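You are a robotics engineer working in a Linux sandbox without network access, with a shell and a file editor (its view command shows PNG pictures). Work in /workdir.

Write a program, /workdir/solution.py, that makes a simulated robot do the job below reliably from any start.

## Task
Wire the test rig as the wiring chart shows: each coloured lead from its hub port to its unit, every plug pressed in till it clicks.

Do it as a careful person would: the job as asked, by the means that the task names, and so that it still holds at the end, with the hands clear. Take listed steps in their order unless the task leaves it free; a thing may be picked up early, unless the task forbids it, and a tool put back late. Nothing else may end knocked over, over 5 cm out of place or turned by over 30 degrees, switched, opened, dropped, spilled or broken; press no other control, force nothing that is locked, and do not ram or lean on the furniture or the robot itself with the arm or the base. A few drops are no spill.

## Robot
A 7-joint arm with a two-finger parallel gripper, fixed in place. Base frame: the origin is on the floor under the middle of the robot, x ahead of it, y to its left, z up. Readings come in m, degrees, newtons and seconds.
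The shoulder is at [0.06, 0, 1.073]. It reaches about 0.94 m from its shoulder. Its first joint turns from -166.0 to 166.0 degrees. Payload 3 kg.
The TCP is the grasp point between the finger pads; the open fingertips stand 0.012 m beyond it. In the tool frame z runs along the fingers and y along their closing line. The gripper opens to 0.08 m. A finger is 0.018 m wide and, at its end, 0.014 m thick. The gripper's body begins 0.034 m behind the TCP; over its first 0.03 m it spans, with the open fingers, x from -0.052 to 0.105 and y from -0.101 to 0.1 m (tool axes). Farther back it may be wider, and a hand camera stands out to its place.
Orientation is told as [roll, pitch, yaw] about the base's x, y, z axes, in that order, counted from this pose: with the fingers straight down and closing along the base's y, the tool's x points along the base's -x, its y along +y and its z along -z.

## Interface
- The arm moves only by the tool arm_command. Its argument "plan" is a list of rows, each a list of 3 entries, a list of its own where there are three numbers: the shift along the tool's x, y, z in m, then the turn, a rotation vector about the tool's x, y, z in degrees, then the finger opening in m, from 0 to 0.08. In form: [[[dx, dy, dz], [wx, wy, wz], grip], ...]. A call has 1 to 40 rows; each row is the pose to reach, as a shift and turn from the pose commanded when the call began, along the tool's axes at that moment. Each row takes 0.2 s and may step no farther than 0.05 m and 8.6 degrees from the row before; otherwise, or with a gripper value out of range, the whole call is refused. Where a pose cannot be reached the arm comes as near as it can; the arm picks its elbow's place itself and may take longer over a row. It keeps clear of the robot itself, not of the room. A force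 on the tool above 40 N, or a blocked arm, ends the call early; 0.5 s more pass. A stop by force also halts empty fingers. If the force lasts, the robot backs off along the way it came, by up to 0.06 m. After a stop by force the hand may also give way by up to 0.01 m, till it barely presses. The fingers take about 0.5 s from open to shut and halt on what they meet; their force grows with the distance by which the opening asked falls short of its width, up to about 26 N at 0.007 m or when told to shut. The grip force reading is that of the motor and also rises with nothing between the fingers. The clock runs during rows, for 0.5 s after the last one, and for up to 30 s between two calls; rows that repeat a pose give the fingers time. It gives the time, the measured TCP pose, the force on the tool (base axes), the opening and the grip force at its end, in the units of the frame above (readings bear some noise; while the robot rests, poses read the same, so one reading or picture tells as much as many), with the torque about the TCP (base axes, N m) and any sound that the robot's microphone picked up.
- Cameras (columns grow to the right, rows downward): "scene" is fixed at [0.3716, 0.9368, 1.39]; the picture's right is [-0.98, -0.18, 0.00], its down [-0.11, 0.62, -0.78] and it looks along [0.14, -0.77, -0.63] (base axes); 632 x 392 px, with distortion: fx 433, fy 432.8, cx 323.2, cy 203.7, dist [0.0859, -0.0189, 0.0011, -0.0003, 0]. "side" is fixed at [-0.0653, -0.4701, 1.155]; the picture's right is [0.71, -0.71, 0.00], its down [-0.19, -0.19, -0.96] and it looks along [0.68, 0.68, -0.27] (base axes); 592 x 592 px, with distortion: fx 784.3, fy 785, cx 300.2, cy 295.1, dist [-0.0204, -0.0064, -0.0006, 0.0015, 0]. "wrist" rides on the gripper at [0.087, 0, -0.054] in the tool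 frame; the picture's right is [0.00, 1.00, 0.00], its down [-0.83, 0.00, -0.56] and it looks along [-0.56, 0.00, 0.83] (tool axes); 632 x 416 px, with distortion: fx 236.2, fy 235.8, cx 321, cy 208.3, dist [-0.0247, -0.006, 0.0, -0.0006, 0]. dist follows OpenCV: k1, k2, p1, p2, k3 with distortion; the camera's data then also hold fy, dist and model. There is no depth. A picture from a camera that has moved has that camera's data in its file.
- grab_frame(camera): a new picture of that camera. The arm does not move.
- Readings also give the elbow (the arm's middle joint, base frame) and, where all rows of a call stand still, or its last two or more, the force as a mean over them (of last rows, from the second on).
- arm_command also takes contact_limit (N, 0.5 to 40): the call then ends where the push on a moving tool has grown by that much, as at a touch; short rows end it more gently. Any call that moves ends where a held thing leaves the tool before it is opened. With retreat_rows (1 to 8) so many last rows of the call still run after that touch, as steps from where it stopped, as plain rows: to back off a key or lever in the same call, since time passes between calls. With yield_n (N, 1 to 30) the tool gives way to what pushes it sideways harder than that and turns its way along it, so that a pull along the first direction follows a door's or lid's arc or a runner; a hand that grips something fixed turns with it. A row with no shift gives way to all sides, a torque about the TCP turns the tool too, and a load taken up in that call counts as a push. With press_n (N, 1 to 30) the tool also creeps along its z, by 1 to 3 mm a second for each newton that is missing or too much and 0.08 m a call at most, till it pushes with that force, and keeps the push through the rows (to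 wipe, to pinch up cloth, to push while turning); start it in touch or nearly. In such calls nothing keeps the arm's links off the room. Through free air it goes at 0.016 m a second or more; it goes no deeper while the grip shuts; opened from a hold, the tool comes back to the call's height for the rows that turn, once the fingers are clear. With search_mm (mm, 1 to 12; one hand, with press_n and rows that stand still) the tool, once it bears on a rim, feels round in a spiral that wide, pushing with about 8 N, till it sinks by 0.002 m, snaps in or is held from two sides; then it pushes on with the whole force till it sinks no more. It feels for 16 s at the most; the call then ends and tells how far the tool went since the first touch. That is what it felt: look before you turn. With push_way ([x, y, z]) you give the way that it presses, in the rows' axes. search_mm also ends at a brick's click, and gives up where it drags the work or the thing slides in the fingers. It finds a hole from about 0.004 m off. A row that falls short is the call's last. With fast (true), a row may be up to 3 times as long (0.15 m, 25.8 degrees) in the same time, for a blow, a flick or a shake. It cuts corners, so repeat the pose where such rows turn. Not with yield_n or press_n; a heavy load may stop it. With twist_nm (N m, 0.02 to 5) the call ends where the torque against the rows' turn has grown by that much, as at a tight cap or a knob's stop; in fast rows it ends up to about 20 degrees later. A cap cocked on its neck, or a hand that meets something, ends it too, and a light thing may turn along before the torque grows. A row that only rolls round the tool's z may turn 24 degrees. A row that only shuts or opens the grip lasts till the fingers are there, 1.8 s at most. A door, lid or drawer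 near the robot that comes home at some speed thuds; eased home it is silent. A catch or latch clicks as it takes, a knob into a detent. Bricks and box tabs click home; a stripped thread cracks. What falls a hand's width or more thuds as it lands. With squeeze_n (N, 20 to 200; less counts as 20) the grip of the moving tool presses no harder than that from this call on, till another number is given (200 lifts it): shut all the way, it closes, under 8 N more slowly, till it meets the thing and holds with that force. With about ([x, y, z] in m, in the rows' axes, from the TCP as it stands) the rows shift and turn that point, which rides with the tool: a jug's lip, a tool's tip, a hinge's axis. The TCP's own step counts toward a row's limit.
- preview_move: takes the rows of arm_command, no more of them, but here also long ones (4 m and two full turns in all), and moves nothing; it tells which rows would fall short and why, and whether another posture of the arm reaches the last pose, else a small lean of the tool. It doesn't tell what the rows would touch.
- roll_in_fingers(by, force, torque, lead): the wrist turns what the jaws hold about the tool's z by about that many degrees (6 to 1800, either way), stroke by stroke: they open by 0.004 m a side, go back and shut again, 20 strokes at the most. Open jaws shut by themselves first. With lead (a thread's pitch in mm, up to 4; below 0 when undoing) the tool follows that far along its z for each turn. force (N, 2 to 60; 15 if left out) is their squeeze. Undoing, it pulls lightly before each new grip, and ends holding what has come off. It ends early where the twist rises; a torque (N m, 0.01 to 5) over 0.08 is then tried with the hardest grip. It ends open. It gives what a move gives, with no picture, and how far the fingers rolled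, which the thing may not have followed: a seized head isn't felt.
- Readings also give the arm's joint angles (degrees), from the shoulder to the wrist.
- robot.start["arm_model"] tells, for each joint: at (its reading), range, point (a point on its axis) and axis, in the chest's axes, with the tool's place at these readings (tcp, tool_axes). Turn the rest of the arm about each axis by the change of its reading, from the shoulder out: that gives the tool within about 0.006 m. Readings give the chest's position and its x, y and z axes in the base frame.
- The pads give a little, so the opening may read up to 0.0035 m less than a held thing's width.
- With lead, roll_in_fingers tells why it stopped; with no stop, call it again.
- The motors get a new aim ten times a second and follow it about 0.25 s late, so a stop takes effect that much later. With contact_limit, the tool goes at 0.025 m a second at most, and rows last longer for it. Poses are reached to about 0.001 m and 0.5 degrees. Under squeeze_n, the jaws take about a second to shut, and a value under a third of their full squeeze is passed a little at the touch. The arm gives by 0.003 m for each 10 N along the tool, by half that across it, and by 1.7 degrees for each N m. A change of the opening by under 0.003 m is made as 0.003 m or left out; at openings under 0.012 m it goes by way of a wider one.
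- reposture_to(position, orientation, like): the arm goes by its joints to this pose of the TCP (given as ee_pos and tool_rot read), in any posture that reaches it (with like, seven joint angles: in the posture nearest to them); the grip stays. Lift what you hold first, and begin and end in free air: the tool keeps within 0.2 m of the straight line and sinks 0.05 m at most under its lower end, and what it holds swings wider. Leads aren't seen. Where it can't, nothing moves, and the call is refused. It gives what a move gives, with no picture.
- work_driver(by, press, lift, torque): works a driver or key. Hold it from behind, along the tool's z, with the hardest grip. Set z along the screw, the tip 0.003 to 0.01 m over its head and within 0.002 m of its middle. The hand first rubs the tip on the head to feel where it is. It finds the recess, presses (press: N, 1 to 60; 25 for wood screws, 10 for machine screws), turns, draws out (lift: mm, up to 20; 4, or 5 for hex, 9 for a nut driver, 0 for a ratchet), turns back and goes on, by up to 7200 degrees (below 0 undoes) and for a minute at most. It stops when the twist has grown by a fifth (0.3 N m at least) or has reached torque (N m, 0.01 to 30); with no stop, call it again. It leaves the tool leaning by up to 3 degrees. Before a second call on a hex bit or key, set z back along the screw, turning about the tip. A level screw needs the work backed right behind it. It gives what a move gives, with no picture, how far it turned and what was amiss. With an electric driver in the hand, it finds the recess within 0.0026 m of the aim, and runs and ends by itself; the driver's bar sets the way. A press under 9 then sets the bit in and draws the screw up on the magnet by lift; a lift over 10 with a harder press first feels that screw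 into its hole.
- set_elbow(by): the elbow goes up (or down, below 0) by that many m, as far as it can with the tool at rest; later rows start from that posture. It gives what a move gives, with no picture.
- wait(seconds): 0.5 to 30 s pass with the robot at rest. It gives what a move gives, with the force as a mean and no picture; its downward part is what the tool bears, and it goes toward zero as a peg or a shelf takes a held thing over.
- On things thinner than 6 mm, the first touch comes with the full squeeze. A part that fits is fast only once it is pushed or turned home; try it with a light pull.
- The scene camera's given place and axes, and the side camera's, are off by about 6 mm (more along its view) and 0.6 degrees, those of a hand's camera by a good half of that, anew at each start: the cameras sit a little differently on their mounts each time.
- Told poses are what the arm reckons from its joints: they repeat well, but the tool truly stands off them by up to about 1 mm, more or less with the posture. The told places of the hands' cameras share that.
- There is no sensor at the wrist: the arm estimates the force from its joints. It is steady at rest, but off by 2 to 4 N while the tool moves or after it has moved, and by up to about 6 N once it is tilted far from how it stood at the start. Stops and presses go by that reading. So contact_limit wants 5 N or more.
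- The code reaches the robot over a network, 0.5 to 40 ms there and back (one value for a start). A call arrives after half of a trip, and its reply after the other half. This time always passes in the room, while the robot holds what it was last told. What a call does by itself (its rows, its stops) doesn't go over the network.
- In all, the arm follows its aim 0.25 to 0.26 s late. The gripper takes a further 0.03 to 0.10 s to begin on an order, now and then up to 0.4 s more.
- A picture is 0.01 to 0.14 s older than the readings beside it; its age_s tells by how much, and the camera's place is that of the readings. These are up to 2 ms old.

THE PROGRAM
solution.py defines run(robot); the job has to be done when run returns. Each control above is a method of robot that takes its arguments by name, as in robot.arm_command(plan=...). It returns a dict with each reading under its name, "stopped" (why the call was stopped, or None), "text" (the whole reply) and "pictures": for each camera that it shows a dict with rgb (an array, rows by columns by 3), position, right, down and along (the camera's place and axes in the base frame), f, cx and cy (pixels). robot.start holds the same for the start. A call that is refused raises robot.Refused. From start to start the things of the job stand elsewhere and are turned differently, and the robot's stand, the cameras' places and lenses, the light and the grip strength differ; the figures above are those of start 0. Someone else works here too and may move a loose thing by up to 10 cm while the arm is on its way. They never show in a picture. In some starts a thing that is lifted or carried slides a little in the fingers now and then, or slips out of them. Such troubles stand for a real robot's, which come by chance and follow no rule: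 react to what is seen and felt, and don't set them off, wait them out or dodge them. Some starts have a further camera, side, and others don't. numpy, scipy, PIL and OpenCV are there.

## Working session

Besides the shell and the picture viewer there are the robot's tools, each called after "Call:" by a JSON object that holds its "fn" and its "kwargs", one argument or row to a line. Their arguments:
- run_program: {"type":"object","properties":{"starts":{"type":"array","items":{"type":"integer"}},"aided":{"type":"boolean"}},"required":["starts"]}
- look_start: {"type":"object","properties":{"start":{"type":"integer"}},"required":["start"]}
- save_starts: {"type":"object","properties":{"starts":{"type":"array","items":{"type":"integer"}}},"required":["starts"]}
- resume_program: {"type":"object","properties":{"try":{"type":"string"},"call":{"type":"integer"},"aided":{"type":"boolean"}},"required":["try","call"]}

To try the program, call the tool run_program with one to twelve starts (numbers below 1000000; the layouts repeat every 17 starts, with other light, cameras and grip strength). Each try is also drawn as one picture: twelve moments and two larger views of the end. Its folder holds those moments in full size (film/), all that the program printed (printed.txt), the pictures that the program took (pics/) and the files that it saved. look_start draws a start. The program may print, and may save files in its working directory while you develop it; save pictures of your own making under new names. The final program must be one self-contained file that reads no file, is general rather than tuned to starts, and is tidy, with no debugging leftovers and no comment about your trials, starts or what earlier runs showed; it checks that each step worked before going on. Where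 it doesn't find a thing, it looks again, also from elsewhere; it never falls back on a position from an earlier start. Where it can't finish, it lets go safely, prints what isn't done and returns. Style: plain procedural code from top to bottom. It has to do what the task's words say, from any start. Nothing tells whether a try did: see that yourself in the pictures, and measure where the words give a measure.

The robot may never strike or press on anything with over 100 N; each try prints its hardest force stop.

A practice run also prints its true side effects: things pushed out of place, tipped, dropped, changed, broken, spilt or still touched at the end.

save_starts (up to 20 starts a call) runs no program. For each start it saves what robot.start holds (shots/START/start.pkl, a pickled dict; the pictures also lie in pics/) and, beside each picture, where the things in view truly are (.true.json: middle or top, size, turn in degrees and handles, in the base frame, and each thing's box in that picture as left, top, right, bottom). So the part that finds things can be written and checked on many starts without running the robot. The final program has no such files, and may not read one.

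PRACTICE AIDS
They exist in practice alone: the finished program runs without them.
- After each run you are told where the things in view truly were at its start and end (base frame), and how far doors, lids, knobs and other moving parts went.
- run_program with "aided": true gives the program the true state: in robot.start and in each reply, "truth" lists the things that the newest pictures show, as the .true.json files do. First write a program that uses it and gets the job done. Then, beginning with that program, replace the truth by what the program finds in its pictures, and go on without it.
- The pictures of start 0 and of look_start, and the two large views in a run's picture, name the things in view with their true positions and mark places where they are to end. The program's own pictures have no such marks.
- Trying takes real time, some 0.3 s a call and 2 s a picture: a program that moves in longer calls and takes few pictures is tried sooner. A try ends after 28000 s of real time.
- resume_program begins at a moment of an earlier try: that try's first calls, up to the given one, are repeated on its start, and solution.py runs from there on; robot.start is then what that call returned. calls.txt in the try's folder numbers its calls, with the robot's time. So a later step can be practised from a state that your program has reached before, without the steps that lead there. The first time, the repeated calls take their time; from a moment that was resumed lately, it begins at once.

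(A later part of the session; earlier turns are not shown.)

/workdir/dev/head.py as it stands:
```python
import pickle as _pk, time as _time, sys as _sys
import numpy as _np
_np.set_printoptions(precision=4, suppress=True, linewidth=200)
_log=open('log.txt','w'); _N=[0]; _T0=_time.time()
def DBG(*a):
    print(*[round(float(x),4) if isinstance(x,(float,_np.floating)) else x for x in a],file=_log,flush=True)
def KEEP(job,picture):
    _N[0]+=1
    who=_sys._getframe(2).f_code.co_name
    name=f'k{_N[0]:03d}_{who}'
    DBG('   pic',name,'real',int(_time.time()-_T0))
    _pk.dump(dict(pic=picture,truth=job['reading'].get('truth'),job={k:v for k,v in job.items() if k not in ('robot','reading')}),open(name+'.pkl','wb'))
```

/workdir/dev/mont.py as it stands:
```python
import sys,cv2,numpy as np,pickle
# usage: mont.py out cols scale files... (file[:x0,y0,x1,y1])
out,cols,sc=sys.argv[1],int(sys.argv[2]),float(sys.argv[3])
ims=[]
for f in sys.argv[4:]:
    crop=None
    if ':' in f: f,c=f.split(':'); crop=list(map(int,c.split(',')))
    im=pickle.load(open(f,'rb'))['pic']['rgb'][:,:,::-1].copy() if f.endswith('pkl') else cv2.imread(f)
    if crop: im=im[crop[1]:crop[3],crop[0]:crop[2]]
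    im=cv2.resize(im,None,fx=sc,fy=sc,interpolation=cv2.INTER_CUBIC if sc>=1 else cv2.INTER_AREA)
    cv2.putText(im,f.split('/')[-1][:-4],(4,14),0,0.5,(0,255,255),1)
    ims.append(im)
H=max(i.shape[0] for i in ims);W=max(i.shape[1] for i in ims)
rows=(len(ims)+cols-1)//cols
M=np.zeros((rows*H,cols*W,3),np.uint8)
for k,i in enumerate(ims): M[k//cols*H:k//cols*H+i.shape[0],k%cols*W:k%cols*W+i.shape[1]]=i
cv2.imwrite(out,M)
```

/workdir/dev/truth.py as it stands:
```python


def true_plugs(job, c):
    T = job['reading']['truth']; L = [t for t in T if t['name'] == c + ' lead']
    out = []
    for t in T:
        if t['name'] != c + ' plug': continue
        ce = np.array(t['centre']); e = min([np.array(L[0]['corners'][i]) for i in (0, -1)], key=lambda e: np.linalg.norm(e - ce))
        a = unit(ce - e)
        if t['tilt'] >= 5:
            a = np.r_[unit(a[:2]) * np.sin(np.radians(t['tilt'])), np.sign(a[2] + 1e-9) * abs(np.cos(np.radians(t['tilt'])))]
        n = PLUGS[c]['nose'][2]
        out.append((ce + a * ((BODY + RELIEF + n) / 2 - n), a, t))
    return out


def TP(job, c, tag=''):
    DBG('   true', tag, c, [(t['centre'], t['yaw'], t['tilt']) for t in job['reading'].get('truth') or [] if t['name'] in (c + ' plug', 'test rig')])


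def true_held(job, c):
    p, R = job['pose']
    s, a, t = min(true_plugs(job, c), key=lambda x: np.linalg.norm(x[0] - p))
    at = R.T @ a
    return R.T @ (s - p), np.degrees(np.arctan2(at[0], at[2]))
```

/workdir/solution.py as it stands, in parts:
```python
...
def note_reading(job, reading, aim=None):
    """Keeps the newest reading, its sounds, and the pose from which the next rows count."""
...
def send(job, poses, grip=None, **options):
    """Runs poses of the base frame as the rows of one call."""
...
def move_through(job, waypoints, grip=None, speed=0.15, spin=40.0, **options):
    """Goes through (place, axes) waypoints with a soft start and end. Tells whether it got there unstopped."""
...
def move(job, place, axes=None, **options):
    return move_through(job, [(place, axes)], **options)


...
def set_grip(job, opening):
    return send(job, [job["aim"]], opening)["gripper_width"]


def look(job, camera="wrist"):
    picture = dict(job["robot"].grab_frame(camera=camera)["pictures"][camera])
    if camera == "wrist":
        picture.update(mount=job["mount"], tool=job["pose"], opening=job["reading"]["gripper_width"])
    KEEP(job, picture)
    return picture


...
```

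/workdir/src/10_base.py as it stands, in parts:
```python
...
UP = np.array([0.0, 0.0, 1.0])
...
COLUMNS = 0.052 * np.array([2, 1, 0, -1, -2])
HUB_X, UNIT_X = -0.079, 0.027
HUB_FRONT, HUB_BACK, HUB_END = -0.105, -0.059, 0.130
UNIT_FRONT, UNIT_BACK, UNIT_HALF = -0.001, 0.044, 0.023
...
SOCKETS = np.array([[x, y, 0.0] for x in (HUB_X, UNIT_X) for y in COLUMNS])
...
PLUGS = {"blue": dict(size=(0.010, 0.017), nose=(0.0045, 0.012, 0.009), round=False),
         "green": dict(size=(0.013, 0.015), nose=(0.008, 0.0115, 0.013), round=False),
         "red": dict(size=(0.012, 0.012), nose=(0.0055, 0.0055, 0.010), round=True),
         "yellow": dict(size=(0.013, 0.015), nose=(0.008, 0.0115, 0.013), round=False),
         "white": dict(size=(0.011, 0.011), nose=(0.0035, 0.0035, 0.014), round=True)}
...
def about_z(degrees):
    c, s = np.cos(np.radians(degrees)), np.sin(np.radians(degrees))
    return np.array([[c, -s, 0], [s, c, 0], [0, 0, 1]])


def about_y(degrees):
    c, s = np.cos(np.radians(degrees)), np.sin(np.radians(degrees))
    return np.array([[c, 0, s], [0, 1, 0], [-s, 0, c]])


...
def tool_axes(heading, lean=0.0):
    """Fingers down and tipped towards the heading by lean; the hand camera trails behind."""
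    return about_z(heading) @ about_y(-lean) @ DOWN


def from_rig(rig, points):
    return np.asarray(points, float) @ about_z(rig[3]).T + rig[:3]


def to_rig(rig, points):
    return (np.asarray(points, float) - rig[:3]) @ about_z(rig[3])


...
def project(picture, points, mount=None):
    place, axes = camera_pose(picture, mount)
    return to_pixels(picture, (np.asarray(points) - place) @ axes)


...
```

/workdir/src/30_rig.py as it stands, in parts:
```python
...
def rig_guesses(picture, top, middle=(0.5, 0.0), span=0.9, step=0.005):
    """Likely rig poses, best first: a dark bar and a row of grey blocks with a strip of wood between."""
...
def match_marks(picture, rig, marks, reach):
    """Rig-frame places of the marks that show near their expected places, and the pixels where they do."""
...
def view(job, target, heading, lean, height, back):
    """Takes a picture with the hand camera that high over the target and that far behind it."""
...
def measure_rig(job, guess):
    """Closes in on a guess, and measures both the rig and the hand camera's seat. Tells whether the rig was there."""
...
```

```bash
cd /workdir && for s in 3 5; do echo == $s; grep -v pic runs/008_start$s/log.txt | grep -n "" | sed -n '12,26p' | cut -c1-210; echo ...; grep -v pic runs/008_start$s/log.txt | tail -34 | head -30| cut -c1-200; done; for s in 12 6 0; do echo == $s; grep held runs/008_start$s/log.txt | cut -c1-100; done
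```

```text
== 3
12:guess 0.128 [ 0.52   0.38   0.794 24.   ]
13:   . 2.5 [0.4898, 0.3625, 1.106] [-0.1, 10.1, 17.5] F [-0.2, -0.2, -0.4] w 0.0801 0.1 q [31, 7, 7, 102, 2, 79, 21]  
14:guess 0.496 [  0.565   0.385   0.794 -12.   ]
15:guess 0.256 [  0.905   0.185   0.794 -90.   ]
16:guess 0.199 [ 0.35   0.365  0.794 24.   ]
17:guess 0.193 [ 0.565  0.33   0.794 12.   ]
18:guess 0.161 [  0.565   0.3     0.794 -66.   ]
19:guess 0.159 [  0.515   0.25    0.794 -36.   ]
20:guess 0.148 [ 0.675  0.72   0.794 96.   ]
21:guess 0.136 [ 0.57   0.4    0.794 90.   ]
22:guess 0.133 [ 0.575  0.51   0.794 78.   ]
23:guess 0.127 [ 0.58   0.425  0.794 66.   ]
24:guess 0.119 [ 0.55   0.345  0.794 42.   ]
25:guess 0.105 [  0.75    0.645   0.794 -48.   ]
26:   . 4.4 [0.5434, 0.3891, 0.9146] [0.0, 4.0, -12.2] F [-1.2, 0.0, 1.6] w 0.0801 0.1 q [33, 24, 4, 108, 1, 49, 49]  
...
   . 72.1 [0.4513, 0.3004, 0.8252] [0.0, -44.7, -4.0] F [-2.4, -0.9, 2.6] w 0.0162 26.1 q [114, 52, -64, 151, -11, -17, 85]  
   . 73.5 [0.4516, 0.3, 0.8229] [-0.1, -44.7, -3.9] F [-1.7, -1.2, 2.9] w 0.0162 26.0 q [114, 53, -63, 151, -11, -17, 85] stopped in row 4: the force on the tool changed by as much as was asked; the c
   true  blue [([0.439, 0.463, 0.768], -133.0, 43), ([0.463, 0.299, 0.815], -94.0, 2), ([0.559, 0.389, 0.785], -100.0, 0)]
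   . 74.2 [0.4522, 0.3015, 0.8256] [-0.1, -44.7, -3.9] F [-2.1, -0.8, 2.1] w 0.0162 26.6 q [114, 52, -64, 150, -11, -16, 84]  
held [ 0.0051 -0.0108  0.008 ] 123.9483
   . 75.6 [0.4916, 0.2955, 0.8317] [0.2, -27.9, -10.2] F [-1.6, 0.1, 1.4] w 0.0162 26.0 q [87, 29, -50, 142, -20, 0, 75]  
   . 76.7 [0.4917, 0.2949, 0.8184] [0.2, -28.0, -10.2] F [-1.2, 0.6, 1.1] w 0.0162 26.1 q [86, 32, -48, 142, -19, -1, 75]  
   . 78.0 [0.4917, 0.295, 0.8184] [0.2, -28.0, -10.2] F [-1.24, 0.57, 1.02] w 0.0168 6.6 q [86, 32, -48, 142, -19, -1, 75]  
held [ 0.0048 -0.0047  0.0237] 35.2971
   . 79.2 [0.4837, 0.2964, 0.8198] [0.2, -28.0, -10.2] F [-0.9, 0.6, 0.9] w 0.0168 6.2 q [88, 31, -49, 143, -19, -1, 76]  
held [ 0.0053 -0.004   0.0239] 36.4344
   true  blue [([0.436, 0.459, 0.768], -127.0, 43), ([0.492, 0.295, 0.809], -100.0, 19), ([0.559, 0.389, 0.785], -100.0, 0)]
   . 80.1 [0.4805, 0.2968, 0.82] [0.2, -28.1, -10.3] F [1.2, 0.3, 1.8] w 0.0168 6.4 q [89, 31, -50, 143, -19, -1, 76]  
held [ 0.0046 -0.0037  0.0236] 35.4384
   true  blue [([0.436, 0.459, 0.768], -127.0, 43), ([0.489, 0.295, 0.81], -100.0, 16), ([0.559, 0.389, 0.785], -100.0, 0)]
   . 81.0 [0.4755, 0.2983, 0.8198] [0.2, -28.0, -10.2] F [0.4, 0.5, 1.6] w 0.0168 7.1 q [90, 31, -50, 144, -18, -1, 77]  
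held [ 0.002  -0.0018  0.0252] 30.7347
   true  blue [([0.436, 0.459, 0.768], -127.0, 43), ([0.486, 0.296, 0.81], -100.0, 6), ([0.559, 0.389, 0.785], -100.0, 0)]
   . 81.9 [0.4755, 0.2982, 0.8197] [0.2, -28.0, -10.2] F [-0.2, 0.25, 1.61] w 0.0162 25.7 q [90, 31, -50, 144, -18, -1, 77]  
held [ 0.002  -0.0017  0.0251] 30.7347
   . 83.1 [0.477, 0.298, 0.8338] [0.2, -28.0, -10.2] F [-1.3, -1.2, 1.3] w 0.0162 25.4 q [92, 29, -52, 144, -19, 0, 76]  
held [ 0.0016 -0.0014  0.0255] 30.6375
   true  blue [([0.436, 0.459, 0.768], -127.0, 43), ([0.488, 0.296, 0.824], -100.0, 6), ([0.559, 0.389, 0.785], -100.0, 0)]
   . 84.7 [0.5762, 0.3854, 0.8453] [0.2, -28.0, -10.2] F [-1.1, -0.4, 3.8] w 0.0162 26.3 q [72, 36, -34, 118, -13, 14, 68]  
   . 85.6 [0.5766, 0.3852, 0.8294] [0.2, -28.0, -10.2] F [-0.6, 0.4, 2.5] w 0.0162 26.4 q [71, 38, -33, 118, -12, 12, 68]  
   true  blue [([0.434, 0.439, 0.769], -96.0, 44), ([0.587, 0.383, 0.819], -100.0, 6), ([0.559, 0.389, 0.785], -100.0, 0)]
   . 87.5 [0.577, 0.3857, 0.8224] [0.2, -28.0, -10.3] F [-0.9, 0.8, 2.2] w 0.0162 25.9 q [71, 39, -33, 117, -12, 12, 69] stopped in row 7: the force on the tool changed by as much as was asked; the co
   true  blue [([0.434, 0.439, 0.769], -96.0, 44), ([0.588, 0.384, 0.812], -100.0, 5), ([0.559, 0.389, 0.785], -100.0, 0)]
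   . 104.7 [0.5742, 0.3869, 0.8198] [-1.3, -29.2, -9.7] F [-1.35, -0.03, 10.33] w 0.0165 25.6 q [73, 41, -35, 117, -12, 12, 70]  
   true  blue [([0.434, 0.437, 0.768], -88.0, 43), ([0.586, 0.384, 0.811], -100.0, 1), ([0.559, 0.389, 0.785], -100.0, 0)]
== 5
12:guess 0.158 [  0.97    0.25    0.794 -60.   ]
13:guess 0.14 [  0.575   0.265   0.794 -72.   ]
14:guess 0.136 [  0.245  -0.485   0.794 -78.   ]
15:   . 3.3 [0.5035, 0.3186, 1.1062] [-0.1, 10.0, 12.8] F [0.3, 0.2, 0.9] w 0.08 0.1 q [17, 4, 17, 106, 2, 78, 21]  
16:guess 0.571 [ 0.575  0.33   0.794 -6.   ]
17:guess 0.263 [ 0.575  0.28   0.794 12.   ]
18:guess 0.222 [  0.92    0.225   0.794 -96.   ]
19:guess 0.218 [ 0.92   0.38   0.794 84.   ]
20:guess 0.185 [  0.555   0.245   0.794 -30.   ]
21:guess 0.167 [ 0.355  0.345  0.794 24.   ]
22:guess 0.155 [  0.61    0.255   0.794 -54.   ]
23:guess 0.152 [ 0.53   0.33   0.794 30.   ]
24:guess 0.135 [  0.53    0.185   0.794 -36.   ]
25:guess 0.134 [  0.57    0.255   0.794 -72.   ]
26:guess 0.128 [ 0.585  0.4    0.794 54.   ]
...
   . 71.5 [0.4951, 0.441, 0.8263] [0.5, -44.8, 0.1] F [2.5, -1.9, -1.6] w 0.0107 34.0 q [-74, -53, 123, 127, -13, -3, 84]  
   . 72.8 [0.4945, 0.4415, 0.8238] [0.6, -44.9, 0.0] F [1.9, -1.9, 0.9] w 0.0107 34.2 q [-74, -54, 123, 126, -13, -3, 84] stopped in row 4: the force on the tool changed by as much as was asked; the c
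   true  red [([0.513, 0.332, 0.799], -27.0, 90), ([0.507, 0.441, 0.814], -90.0, 5), ([0.573, 0.331, 0.785], -96.0, 0)]
   . 73.6 [0.4954, 0.442, 0.8259] [0.0, -45.1, 0.5] F [1.8, -1.7, -1.6] w 0.0107 33.6 q [-74, -54, 123, 126, -13, -2, 84]  
held [ 0.0081 -0.0001  0.0243] 50.0998
   . 74.8 [0.5353, 0.4387, 0.8323] [-0.1, -28.2, -5.5] F [1.4, 0.7, 0.8] w 0.0107 33.8 q [-101, -39, 145, 117, -11, 14, 69]  
   . 75.9 [0.5348, 0.4386, 0.8186] [-0.2, -28.1, -5.4] F [0.5, -0.3, 1.5] w 0.0107 34.1 q [-101, -40, 145, 116, -10, 12, 69]  
   . 76.7 [0.5348, 0.4386, 0.8186] [-0.2, -28.1, -5.4] F [0.59, -0.3, 1.35] w 0.0114 6.3 q [-101, -40, 145, 116, -10, 12, 69]  
held [0.0084 0.0011 0.0229] 54.93
   . 77.8 [0.527, 0.4391, 0.8195] [-0.2, -28.1, -5.4] F [2.3, -0.5, 0.3] w 0.0114 6.1 q [-100, -40, 145, 117, -10, 12, 70]  
held [ 0.0086 -0.0001  0.0227] 55.0983
   true  red [([0.531, 0.352, 0.777], -48.0, 73), ([0.536, 0.438, 0.807], -96.0, 27), ([0.573, 0.331, 0.785], -96.0, 0)]
   . 78.8 [0.5235, 0.4398, 0.8198] [-0.2, -28.2, -5.4] F [3.8, -1.0, 0.8] w 0.0114 6.1 q [-99, -40, 144, 118, -10, 12, 70]  
held [0.0063 0.0006 0.0251] 47.1592
   true  red [([0.53, 0.353, 0.776], -51.0, 74), ([0.534, 0.439, 0.807], -96.0, 19), ([0.573, 0.331, 0.785], -96.0, 0)]
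   . 79.7 [0.5191, 0.4407, 0.8199] [-0.2, -28.2, -5.4] F [3.3, -0.6, 1.2] w 0.0116 6.4 q [-98, -40, 144, 118, -10, 12, 70]  
held [ 0.0044 -0.0008  0.0268] 38.1547
   true  red [([0.53, 0.354, 0.776], -51.0, 75), ([0.53, 0.439, 0.807], -95.0, 10), ([0.573, 0.331, 0.785], -96.0, 0)]
   . 80.6 [0.5191, 0.4407, 0.8199] [-0.2, -28.1, -5.4] F [3.12, -0.74, 1.14] w 0.0107 34.3 q [-99, -40, 144, 118, -10, 12, 70]  
held [ 0.0044 -0.0008  0.0268] 38.0547
   . 81.8 [0.5208, 0.4398, 0.834] [-0.2, -28.1, -5.4] F [0.9, -0.5, -0.5] w 0.0107 34.2 q [-98, -38, 143, 119, -10, 13, 70]  
held [0.0042 0.0007 0.027 ] 37.9922
   true  red [([0.53, 0.354, 0.776], -51.0, 76), ([0.532, 0.439, 0.821], -95.0, 10), ([0.573, 0.331, 0.785], -96.0, 0)]
   . 83.2 [0.5972, 0.3802, 0.8465] [0.0, -27.9, -5.6] F [0.5, -0.5, 0.3] w 0.0107 33.6 q [-112, -37, 148, 116, -11, 12, 60]  
   . 83.9 [0.597, 0.3802, 0.8308] [0.0, -27.9, -5.6] F [2.2, 0.8, 1.1] w 0.0107 34.0 q [-112, -39, 148, 116, -10, 10, 60]  
   true  red [([0.53, 0.354, 0.777], -53.0, 74), ([0.608, 0.379, 0.818], -96.0, 10), ([0.573, 0.331, 0.785], -96.0, 0)]
   . 85.8 [0.5975, 0.3807, 0.8264] [0.0, -28.0, -5.6] F [2.9, 0.1, 3.3] w 0.0107 34.3 q [-112, -40, 148, 116, -9, 10, 60] stopped in row 6: the force on the tool changed by as much as was asked; the c
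   true  red [([0.53, 0.354, 0.777], -53.0, 73), ([0.609, 0.379, 0.814], -95.0, 9), ([0.573, 0.331, 0.785], -96.0, 0)]
   . 102.7 [0.591, 0.3797, 0.8187] [0.1, -30.0, -5.3] F [2.86, 1.01, 9.07] w 0.0109 34.2 q [-108, -42, 144, 117, -7, 6, 60]  
   true  red [([0.53, 0.358, 0.777], -56.0, 73), ([0.605, 0.378, 0.812], -93.0, 4), ([0.573, 0.331, 0.785], -96.0, 0)]
== 12
held [ 0.0051 -0.0002  0.0246] 44.7965
held [-0.0108 -0.0004  0.0099] -130.6596 assumed [0.0078 0.     0.0219]
held [-0.0121  0.0026  0.0194] -74.2655
held [ 0.0074 -0.0012  0.0237] 49.9978
held [ 0.0068 -0.0009  0.0243] 50.0184
held [-0.0108  0.0003  0.0088] -135.2818
held [-0.0109 -0.      0.0081] -142.1222
held [-0.011  -0.0001  0.008 ] -142.2251
held [-0.0107 -0.0003  0.0084] -142.197
   . 93.9 [0.637, 0.3075, 0.8165] [-0.3, -32.0, -9.6] F [0.29, 0.53, 9.8] w 0.014 36.6 q [62, 42, -3
== 6
held [ 0.0083 -0.0006  0.0225] 45.9925
held [ 0.0046 -0.0081  0.0094] 138.18 assumed [0.0078 0.     0.0219]
held [ 0.0065 -0.0074  0.0098] 127.1727
held [-0.0024 -0.0041  0.0044] -163.0967
held [-0.0035 -0.0028  0.005 ] -160.8608
held [ 0.005  -0.0014  0.0248] 33.6435
held [ 0.0031 -0.0088  0.0146] 109.1569
held [ 0.0031 -0.0089  0.0147] 107.4252
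held [ 0.0031 -0.0097  0.014 ] 116.3462
   . 92.7 [0.5841, 0.358, 0.8155] [0.4, -30.6, -1.8] F [0.68, -2.06, 12.83] w 0.0103 26.5 q [68, 39,
== 0
held [ 0.0078 -0.0004  0.0213] 44.8986
held [ 0.0097 -0.0003  0.0208] 51.7612 assumed [0.0078 0.     0.0219]
held [ 0.0068 -0.0007  0.0222] 42.5099
held [-0.005  -0.0029  0.0031] -158.6044
held [-0.0051 -0.003   0.0036] -159.3905
held [ 0.0055 -0.0019  0.0234] 34.9132
held [ 0.0033 -0.0102  0.0125] 109.327
held [ 0.0033 -0.0103  0.0125] 108.618
held [ 0.0021 -0.0096  0.0112] 118.2485
   . 97.7 [0.593, 0.5449, 0.8152] [0.2, -30.1, -20.4] F [0.82, -1.1, 9.95] w 0.0144 26.4 q [75, 60, 
```

```bash
cd /workdir && ls runs/008_start3/*.pkl | tr '\n' ' ' | sed 's/runs\/008_start3\///g'; f=""; for k in 009 011 014 016; do for s in 12 3 5 6 0; do f="$f $(ls runs/008_start$s/k${k}_*.pkl):245,170,395,400"; done; done; python3 dev/mont.py v/a.png 10 1.3 $f; f=""; for s in 12 3 5 6 0; do f="$f $(ls runs/008_start$s/k019_*.pkl):100,100,500,392"; done;  python3 dev/mont.py v/b.png 3 1.5 $f
```

```text
k001_view.pkl k002_view.pkl k003_view.pkl k004_view.pkl k005_view.pkl k006_view.pkl k007_run.pkl k008_run.pkl k009_run.pkl k010_run.pkl k011_run.pkl k012_run.pkl k013_run.pkl k014_run.pkl k015_run.pkl k016_run.pkl k017_run.pkl k018_run.pkl k019_view.pkl k020_run.pkl 
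```

View /workdir/v/a.png

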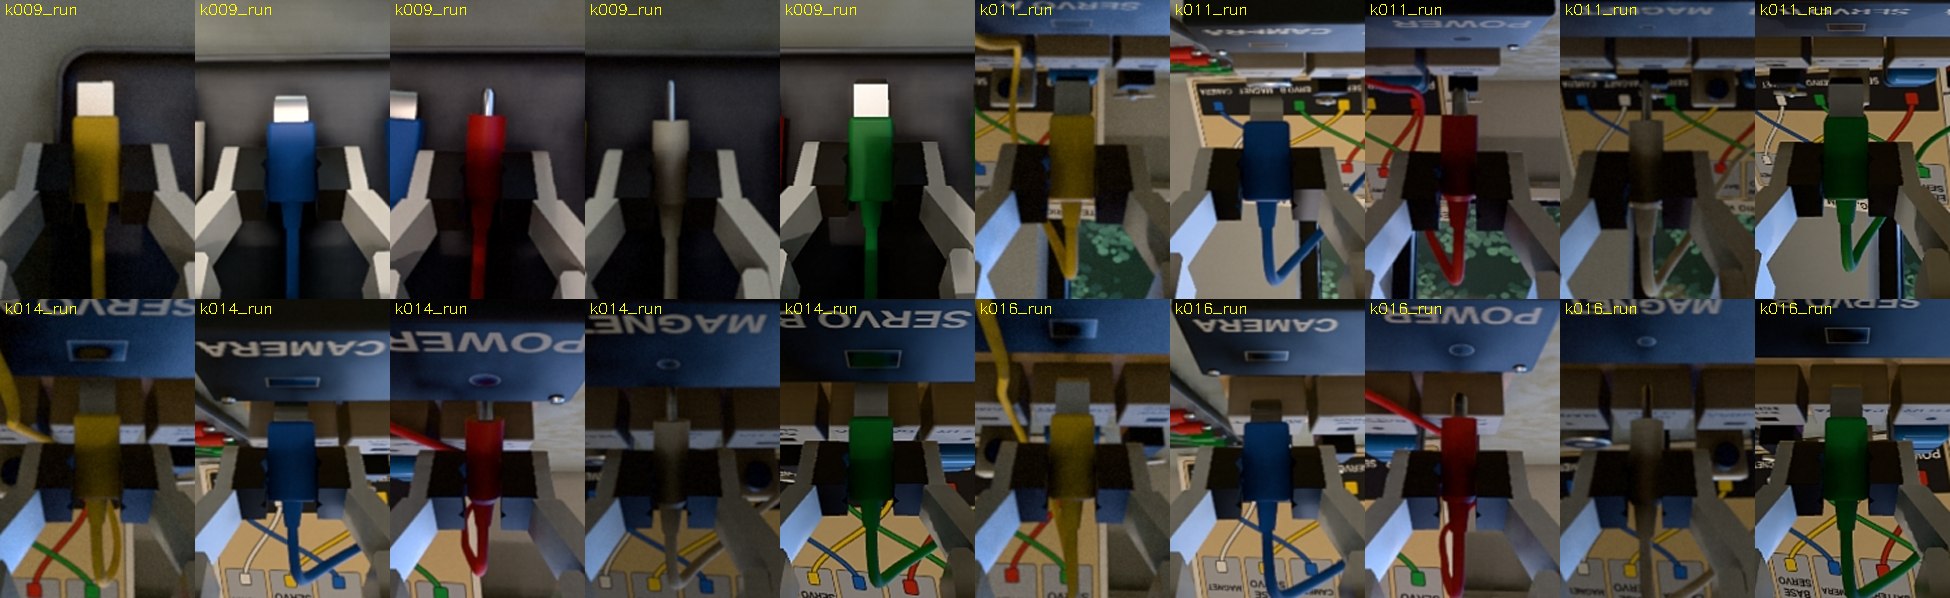

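View /workdir/v/b.png

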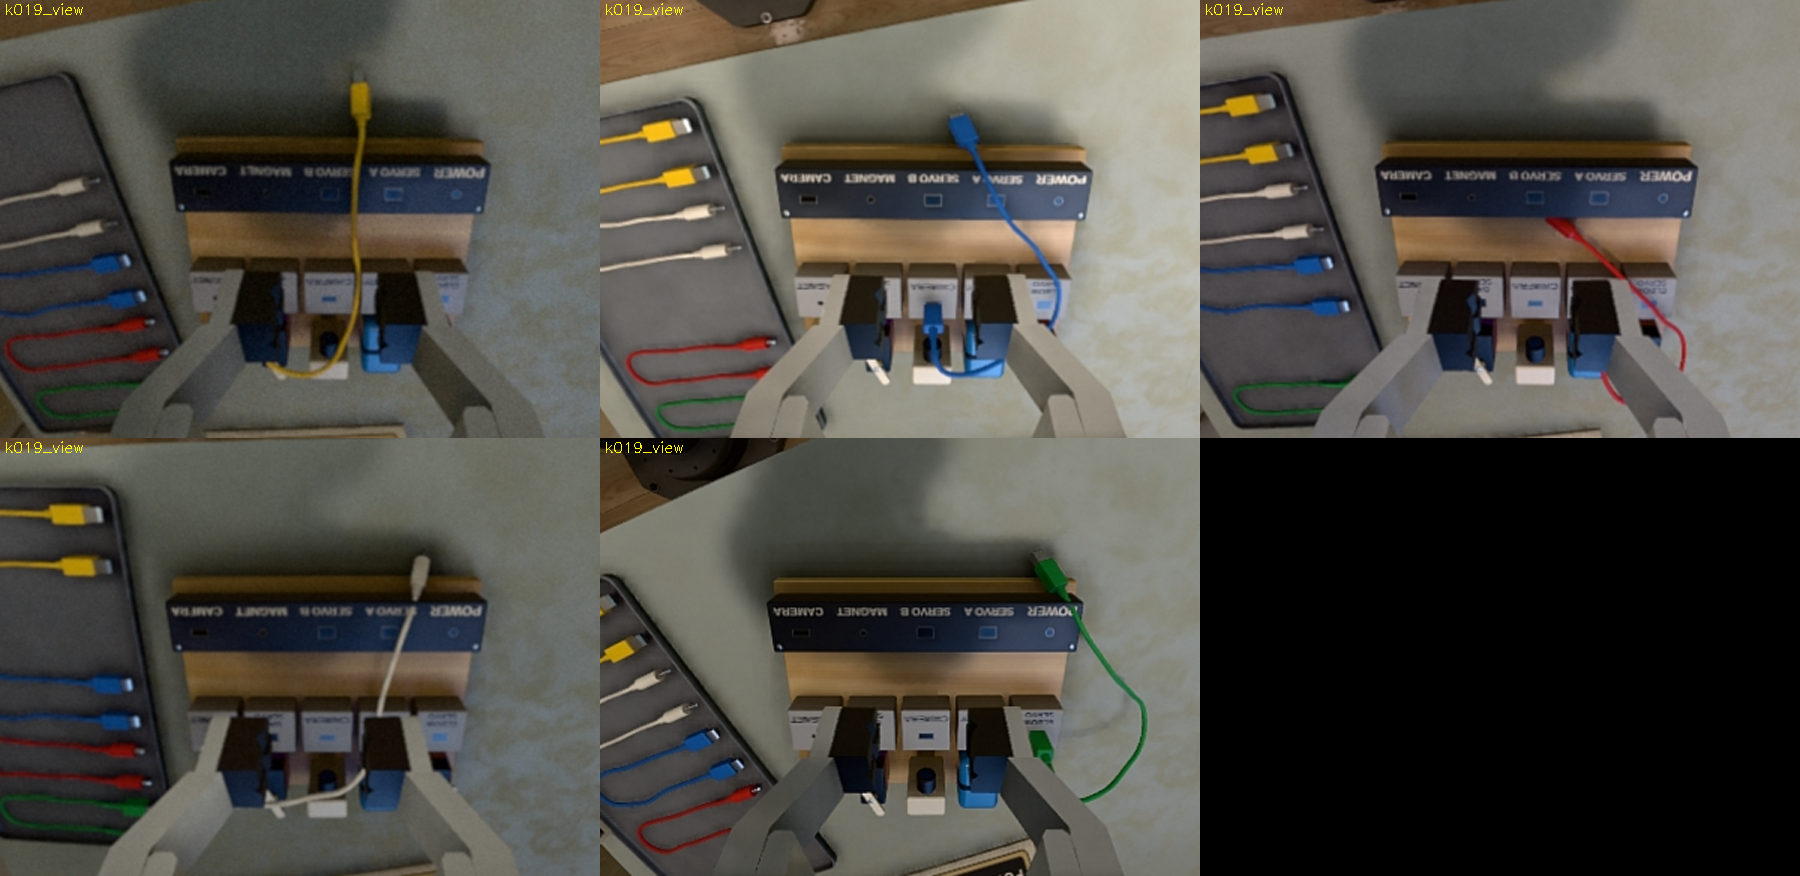

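```bash
cd /workdir && sed -i 's/HUB_FRONT, HUB_BACK, HUB_END = -0.105, -0.059, 0.130/HUB_FRONT, HUB_BACK, HUB_END = -0.105, -0.061, 0.130/' src/10_base.py && sed -i "/DBG('guess'/d" src/30_rig.py && cat >> src/30_rig.py <<'E'


def track_rig(job, picture):
    """Follows small shifts of the rig by its marks. Tells whether they were seen."""
    rig = job["rig"]
    centres, pixels = match_marks(picture, rig, job["marks"], 0.008)
    if len(centres) < 4:
        DBG('track failed')
        return False

    def errors(x):
        return np.r_[(project(picture, from_rig(rig + np.insert(x, 2, 0), centres)) - pixels).ravel() / 0.3, x[2]]

    shift = least_squares(errors, np.zeros(3), loss="soft_l1", x_scale=[1, 1, 500]).x
    job["rig"] = rig + np.insert(shift, 2, 0)
    DBG('track', len(centres), shift * [1000, 1000, 1])
    return True
E
cat > dev/e7.py <<'E'
def push(job,k,tip,lean,off,nose):
    rig=job['rig']; A=tool_axes(rig[3],lean); job['sounds']=''
    spot=from_rig(rig,SOCKETS[k]+[off[0],off[1],0])-A@tip
    give=A@(np.array([.00015,.00015,.0003])*(A.T@-UP))
    move(job,spot+UP*.003,A,speed=.04); send(job,[job['aim']]); f0=np.array(job['reading']['mean force'])
    look(job)
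    depth=0.0
    for force in (6,12,12,18,22,26,28,30,30,30):
        send(job,[(spot-UP*depth+give*force,A)]*2)
        at=to_rig(rig,job['pose'][0]+job['pose'][1]@tip)-SOCKETS[k]; depth=-at[2]
        DBG('PUSH',force,at*1000,(np.array(job['reading']['contact_force'])-f0)@about_z(rig[3]),job['reading']['tool_rot'],job['sounds'].strip())
        if 'snap' in job['sounds'] or job['reading']['stopped'] or (force>=18 and depth<.002): break
    send(job,[(spot-UP*depth,A)]*2)
    return 'snap' in job['sounds'],depth
def run(robot):
    job=dict(robot=robot,grip=0.08,sounds='',mount=np.zeros(6)); note_reading(job,robot.start)
    rnd=np.random.default_rng(int(robot.start['pictures']['scene']['f']*100))
    for g in rig_guesses(robot.start['pictures']['scene'],.794):
        if measure_rig(job,g): break
    rig=job['rig']
    view(job,rig[:3],rig[3]-20,28,.2,.15)
    for col in ('blue','green','red','yellow','white'):
        DBG('=====',col)
        hub=dict(red=0,yellow=1,green=2,white=3,blue=4)[col]; un=5+dict(red=1,yellow=3,green=0,white=4,blue=2)[col]
        P=PLUGS[col]; nose=P['nose'][2]; job['grip']=.08
        view(job,from_rig(rig,[0,-.15,0]),rig[3]-10,-12,.28,.12)
        view(job,from_rig(rig,[0,-.30,0]),rig[3]-10,-12,.28,.12)
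        T=[t for t in job['reading']['truth'] if t['name']==col+' plug']
        t=min(T,key=lambda t:np.hypot(*t['centre'][:2]))
        H=t['yaw']+90; a=-about_z(H)[:,0]; s=np.array(t['centre'])+a*((.036+nose)/2-nose)
        view(job,s-about_z(H)[:,1]*.09,H,-25,.17,0.0)
        A=tool_axes(H,-45); p=s-a*.021; p[2]=.754+.016
        move(job,p+UP*.04,A,grip=.034); look(job); move(job,p,speed=.05); set_grip(job,0); look(job); TP(job,col)
        move(job,p+UP*.33-a*.05); look(job)
        y=COLUMNS[un-5]; side=1 if COLUMNS[hub]>y else -1
        move(job,from_rig(rig,[-.26,y+.08*side,.3]),tool_axes(rig[3],15))
        move_through(job,[(from_rig(rig,[-.22,y+.08*side,.21]),None),(from_rig(rig,[-.14,y+.04*side,.13]),None),(from_rig(rig,[-.07,y,.13]),tool_axes(rig[3],5))])
        track_rig(job,look(job)); rig=job['rig']
        piv=A.T@(s-a*.019-p); piv[1]=0
        B=tool_axes(rig[3],28)
        def wipe(dx,h): return from_rig(rig,[HUB_BACK+P['nose'][0]/2+dx,y,h+.019+nose])-B@piv,B
        move(job,*wipe(.016,.012)); track_rig(job,look(job)); move(job,*wipe(.016,-.007),speed=.03)
        set_grip(job,job['reading']['gripper_width']-.0005)
        move(job,*wipe(0,-.006),speed=.012); TP(job,col,'wiped')
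        set_grip(job,0)
        move(job,*wipe(.002,.012),speed=.03); track_rig(job,look(job))
        ax=about_y(28)[:,2]; tip=piv+ax*(.019+nose)
        move(job,from_rig(rig,SOCKETS[un]+UP*.012)-B@tip); job['rig']=rig
        ang=rnd.integers(4)*90; off=about_z(ang)[:2,0]*rnd.choice([.0015,.0025])
        for o in (off,off*0):
            ok,d=push(job,un,tip,28,o,nose); DBG('RESULT',col,o*1000,ok,d); TP(job,col)
            if d>.002: break
        look(job)
        set_grip(job,.03); move_through(job,[(job['aim'][0]+UP*.01-job['aim'][1][:,2]*.06,None),(from_rig(rig,[-.08,y,.2]),None)])
        job['grip']=.08
        track_rig(job,view(job,from_rig(rig,[-.1,y*.5+.08,0]),rig[3],-10,.24,.08))
        view(job,from_rig(rig,[-.1,y*.5-.08,0]),rig[3],-10,.24,.08); rig=job['rig']
        T=[t for t in job['reading']['truth'] if t['name']==col+' plug']
        t=max(T,key=lambda t:np.linalg.norm(t['centre']-from_rig(rig,SOCKETS[un]))); c=np.array(t['centre'])
        DBG('FREE',col,to_rig(rig,c),t['yaw']-rig[3],t['tilt'])
        for d in (-.06,.06): view(job,c+about_z(rig[3])[:,1]*d,rig[3],-5,.16,.06)
        move(job,job['aim'][0]+UP*.1)
E
cat dev/head.py src/*.py dev/truth.py dev/e7.py > solution.py; python3 -c "import ast;ast.parse(open('solution.py').read())"
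```

```text
(no output)
```

Call:
{"fn": "run_program", "kwargs": {
  "starts": [18,24,30,32,10],
  "aided": true
}}

```text
start 18: the program ran to its end; ended at 271 s after 275 calls; force stops 0; side effects: none; picture: runs/009_start18/film.png
truly, at the start (base frame, m): red lead middle [0.758, -0.008, 0.757]; red plug middle [0.781, 0.092, 0.76], turned 179.0 degrees; red plug middle [0.737, 0.093, 0.76], turned 179.0 degrees; yellow lead middle [0.512, -0.004, 0.757]; yellow plug middle [0.536, 0.097, 0.76], turned 179.0 degrees; yellow plug middle [0.491, 0.097, 0.76], turned 179.0 degrees; green lead middle [0.84, -0.009, 0.757]; green plug middle [0.863, 0.093, 0.76], turned 179.0 degrees; green plug middle [0.819, 0.093, 0.76], turned 179.0 degrees; white lead middle [0.594, -0.006, 0.757]; white plug middle [0.617, 0.096, 0.76], turned 179.0 degrees; white plug middle [0.573, 0.097, 0.76], turned 179.0 degrees; blue lead middle [0.676, -0.006, 0.757]; blue plug middle [0.699, 0.093, 0.759], turned 179.0 degrees; blue plug middle [0.655, 0.093, 0.759], turned 179.0 degrees; leads tray middle [0.677, 0.017, 0.77], turned 179.0 degrees
truly, at the end (base frame, m): red lead middle [0.645, 0.443, 0.819]; red plug middle [0.513, 0.419, 0.766], turned -97.0 degrees; red plug middle [0.686, 0.378, 0.812], turned -81.0 degrees; yellow lead middle [0.549, 0.247, 0.811]; yellow plug middle [0.526, 0.337, 0.765], turned -153.0 degrees; yellow plug middle [0.515, 0.24, 0.763], turned 159.0 degrees; green lead middle [0.629, 0.398, 0.803]; green plug middle [0.518, 0.365, 0.768], turned -51.0 degrees; green plug middle [0.617, 0.373, 0.777], turned 26.0 degrees; white lead middle [0.604, 0.317, 0.825]; white plug middle [0.514, 0.304, 0.766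], turned -134.0 degrees; white plug middle [0.587, 0.259, 0.803], turned -141.0 degrees; blue lead middle [0.655, 0.279, 0.807]; blue plug middle [0.511, 0.275, 0.764], turned 92.0 degrees; blue plug middle [0.693, 0.327, 0.812], turned -85.0 degrees; test rig middle [0.663, 0.323, 0.785], turned -85.0 degrees

start 24: the program ran to its end; ended at 275 s after 285 calls; force stops 0; side effects: none; picture: runs/009_start24/film.png
truly, at the start (base frame, m): red lead middle [0.62, -0.386, 0.757]; red plug middle [0.705, -0.328, 0.76], turned 136.0 degrees; red plug middle [0.673, -0.298, 0.76], turned 136.0 degrees; yellow lead middle [0.442, -0.216, 0.757]; yellow plug middle [0.528, -0.158, 0.76], turned 136.0 degrees; yellow plug middle [0.496, -0.127, 0.76], turned 136.0 degrees; green lead middle [0.68, -0.442, 0.757]; green plug middle [0.766, -0.384, 0.76], turned 136.0 degrees; green plug middle [0.734, -0.353, 0.76], turned 136.0 degrees; white lead middle [0.501, -0.273, 0.757]; white plug middle [0.588, -0.214, 0.76], turned 136.0 degrees; white plug middle [0.556, -0.184, 0.76], turned 136.0 degrees; blue lead middle [0.561, -0.329, 0.757]; blue plug middle [0.646, -0.272, 0.759], turned 136.0 degrees; blue plug middle [0.614, -0.242, 0.759], turned 136.0 degrees
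truly, at the end (base frame, m): red lead middle [0.771, -0.067, 0.802]; red plug middle [0.684, 0.017, 0.765], turned -136.0 degrees; red plug middle [0.751, -0.172, 0.778], turned -113.0 degrees; yellow lead middle [0.797, -0.035, 0.804]; yellow plug middle [0.663, -0.011, 0.765], turned -107.0 degrees; yellow plug middle [0.829, -0.144, 0.81], turned -36.0 degrees; green lead middle [0.768, 0.058, 0.792]; green plug middle [0.678, -0.036, 0.763], turned -34.0 degrees; green plug middle [0.805, 0.07, 0.759], turned 25.0 degrees; white lead middle [0.79, -0.159, 0.822]; white plug middle [0.665, -0.08, 0.765], turned 134.0 degrees; white plug middle [0.808, -0.21, 0.811], turned -104.0 degrees; blue lead middle [0.786, -0.103, 0.806]; blue plug middle [0.688, -0.001, 0.761], turned 30.0 degrees; blue plug middle [0.842, -0.108, 0.812], turned -107.0 degrees; test rig middle [0.813, -0.101, 0.785], turned -107.0 degrees

start 30: the program ran to its end; ended at 289 s after 279 calls; force stops 0; side effects: none; picture: runs/009_start30/film.png
truly, at the start (base frame, m): red lead middle [0.621, 0.134, 0.757]; red plug middle [0.646, 0.233, 0.76], turned 178.0 degrees; red plug middle [0.602, 0.235, 0.76], turned 178.0 degrees; yellow lead middle [0.375, 0.142, 0.757]; yellow plug middle [0.4, 0.243, 0.76], turned 178.0 degrees; yellow plug middle [0.356, 0.244, 0.76], turned 178.0 degrees; green lead middle [0.703, 0.131, 0.757]; green plug middle [0.728, 0.233, 0.76], turned 178.0 degrees; green plug middle [0.684, 0.234, 0.76], turned 178.0 degrees; white lead middle [0.457, 0.139, 0.757]; white plug middle [0.482, 0.241, 0.76], turned 178.0 degrees; white plug middle [0.438, 0.242, 0.76], turned 178.0 degrees; blue lead middle [0.539, 0.137,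 0.757]; blue plug middle [0.564, 0.236, 0.759], turned 178.0 degrees; blue plug middle [0.52, 0.237, 0.759], turned 178.0 degrees; leads tray middle [0.54, 0.16, 0.77], turned 178.0 degrees
truly, at the end (base frame, m): red lead middle [0.489, 0.564, 0.818]; red plug middle [0.347, 0.524, 0.765], turned -140.0 degrees; red plug middle [0.537, 0.548, 0.811], turned -60.0 degrees; yellow lead middle [0.396, 0.544, 0.813]; yellow plug middle [0.409, 0.447, 0.768], turned -30.0 degrees; yellow plug middle [0.451, 0.493, 0.805], turned -68.0 degrees; green lead middle [0.494, 0.536, 0.806]; green plug middle [0.364, 0.459, 0.763], turned 120.0 degrees; green plug middle [0.511, 0.596, 0.81], turned -61.0 degrees; white lead middle [0.551, 0.449, 0.816]; white plug middle [0.417, 0.391, 0.766], turned -95.0 degrees; white plug middle [0.612, 0.412, 0.811], turned -56.0 degrees; blue lead middle [0.546, 0.445, 0.806]; blue plug middle [0.418, 0.376, 0.763], turned 117.0 degrees; blue plug middle [0.561, 0.504, 0.807], turned -61.0 degrees; test rig middle [0.537, 0.49, 0.785], turned -61.0 degrees

start 32: the program ran to its end; ended at 279 s after 285 calls; force stops 0; side effects: none; picture: runs/009_start32/film.png
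truly, at the start (base frame, m): red lead middle [0.708, 0.067, 0.757]; red plug middle [0.732, 0.167, 0.76], turned 179.0 degrees; red plug middle [0.688, 0.168, 0.76], turned 179.0 degrees; yellow lead middle [0.462, 0.071, 0.757]; yellow plug middle [0.486, 0.173, 0.76], turned 179.0 degrees; yellow plug middle [0.442, 0.173, 0.76], turned 179.0 degrees; green lead middle [0.79, 0.066, 0.757]; green plug middle [0.814, 0.168, 0.76], turned 179.0 degrees; green plug middle [0.77, 0.168, 0.76], turned 179.0 degrees; white lead middle [0.544, 0.07, 0.757]; white plug middle [0.568, 0.172, 0.76], turned 179.0 degrees; white plug middle [0.524, 0.172, 0.76], turned 179.0 degrees; blue lead middle [0.626, 0.069, 0.757]; blue plug middle [0.65, 0.168, 0.759], turned 179.0 degrees; blue plug middle [0.606, 0.169, 0.759], turned 179.0 degrees; leads tray middle [0.626, 0.092, 0.77], turned 179.0 degrees
truly, at the end (base frame, m): red lead middle [0.674, 0.495, 0.803]; red plug middle [0.57, 0.601, 0.764], turned 89.0 degrees; red plug middle [0.695, 0.448, 0.812], turned -113.0 degrees; yellow lead middle [0.619, 0.407, 0.799]; yellow plug middle [0.515, 0.527, 0.767], turned 79.0 degrees; yellow plug middle [0.634, 0.334, 0.812], turned -73.0 degrees; green lead middle [0.668, 0.466, 0.811]; green plug middle [0.526, 0.503, 0.766], turned 77.0 degrees; green plug middle [0.716, 0.497, 0.81], turned -114.0 degrees; white lead middle [0.541, 0.34, 0.816]; white plug middle [0.527, 0.446, 0.768], turned -145.0 degrees; white plug middle [0.544, 0.29, 0.756], turned -139.0 degrees; blue lead middle [0.618, 0.379, 0.806]; blue plug middle [0.49, 0.445, 0.764], turned 66.0 degrees; blue plug middle [0.675, 0.402, 0.812], turned -114.0 degrees; test rig middle [0.647, 0.413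, 0.785], turned -114.0 degrees

start 10: the program ran to its end; ended at 266 s after 277 calls; force stops 0; side effects: none; picture: runs/009_start10/film.png
truly, at the start (base frame, m): red lead middle [0.753, 0.127, 0.757]; red plug middle [0.774, 0.228, 0.76], turned -179.0 degrees; red plug middle [0.73, 0.227, 0.76], turned -179.0 degrees; yellow lead middle [0.507, 0.123, 0.757]; yellow plug middle [0.528, 0.225, 0.76], turned -179.0 degrees; yellow plug middle [0.484, 0.224, 0.76], turned -179.0 degrees; green lead middle [0.835, 0.129, 0.757]; green plug middle [0.855, 0.231, 0.76], turned -179.0 degrees; green plug middle [0.811, 0.23, 0.76], turned -179.0 degrees; white lead middle [0.589, 0.124, 0.757]; white plug middle [0.609, 0.227, 0.76], turned -179.0 degrees; white plug middle [0.566, 0.226, 0.76], turned -179.0 degrees; blue lead middle [0.671, 0.126, 0.757]; blue plug middle [0.692, 0.226, 0.759], turned -179.0 degrees; blue plug middle [0.648, 0.225, 0.759], turned -179.0 degrees; leads tray middle [0.671, 0.149, 0.77], turned -179.0 degrees
truly, at the end (base frame, m): red lead middle [0.664, 0.534, 0.807]; red plug middle [0.549, 0.628, 0.76], turned 52.0 degrees; red plug middle [0.715, 0.474, 0.813], turned -8.0 degrees; yellow lead middle [0.66, 0.46, 0.82]; yellow plug middle [0.518, 0.485, 0.766], turned -105.0 degrees; yellow plug middle [0.698, 0.383, 0.812], turned -94.0 degrees; green lead middle [0.642, 0.512, 0.804]; green plug middle [0.486, 0.531, 0.761], turned 86.0 degrees; green plug middle [0.707, 0.539, 0.81], turned -94.0 degrees; white lead middle [0.661, 0.375, 0.818]; white plug middle [0.518, 0.421, 0.766], turned 144.0 degrees; white plug middle [0.693, 0.33, 0.81], turned -92.0 degrees; blue lead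 middle [0.647, 0.452, 0.823]; blue plug middle [0.534, 0.385, 0.768], turned -80.0 degrees; blue plug middle [0.722, 0.448, 0.809], turned 44.0 degrees; test rig middle [0.672, 0.436, 0.785], turned -94.0 degrees
```

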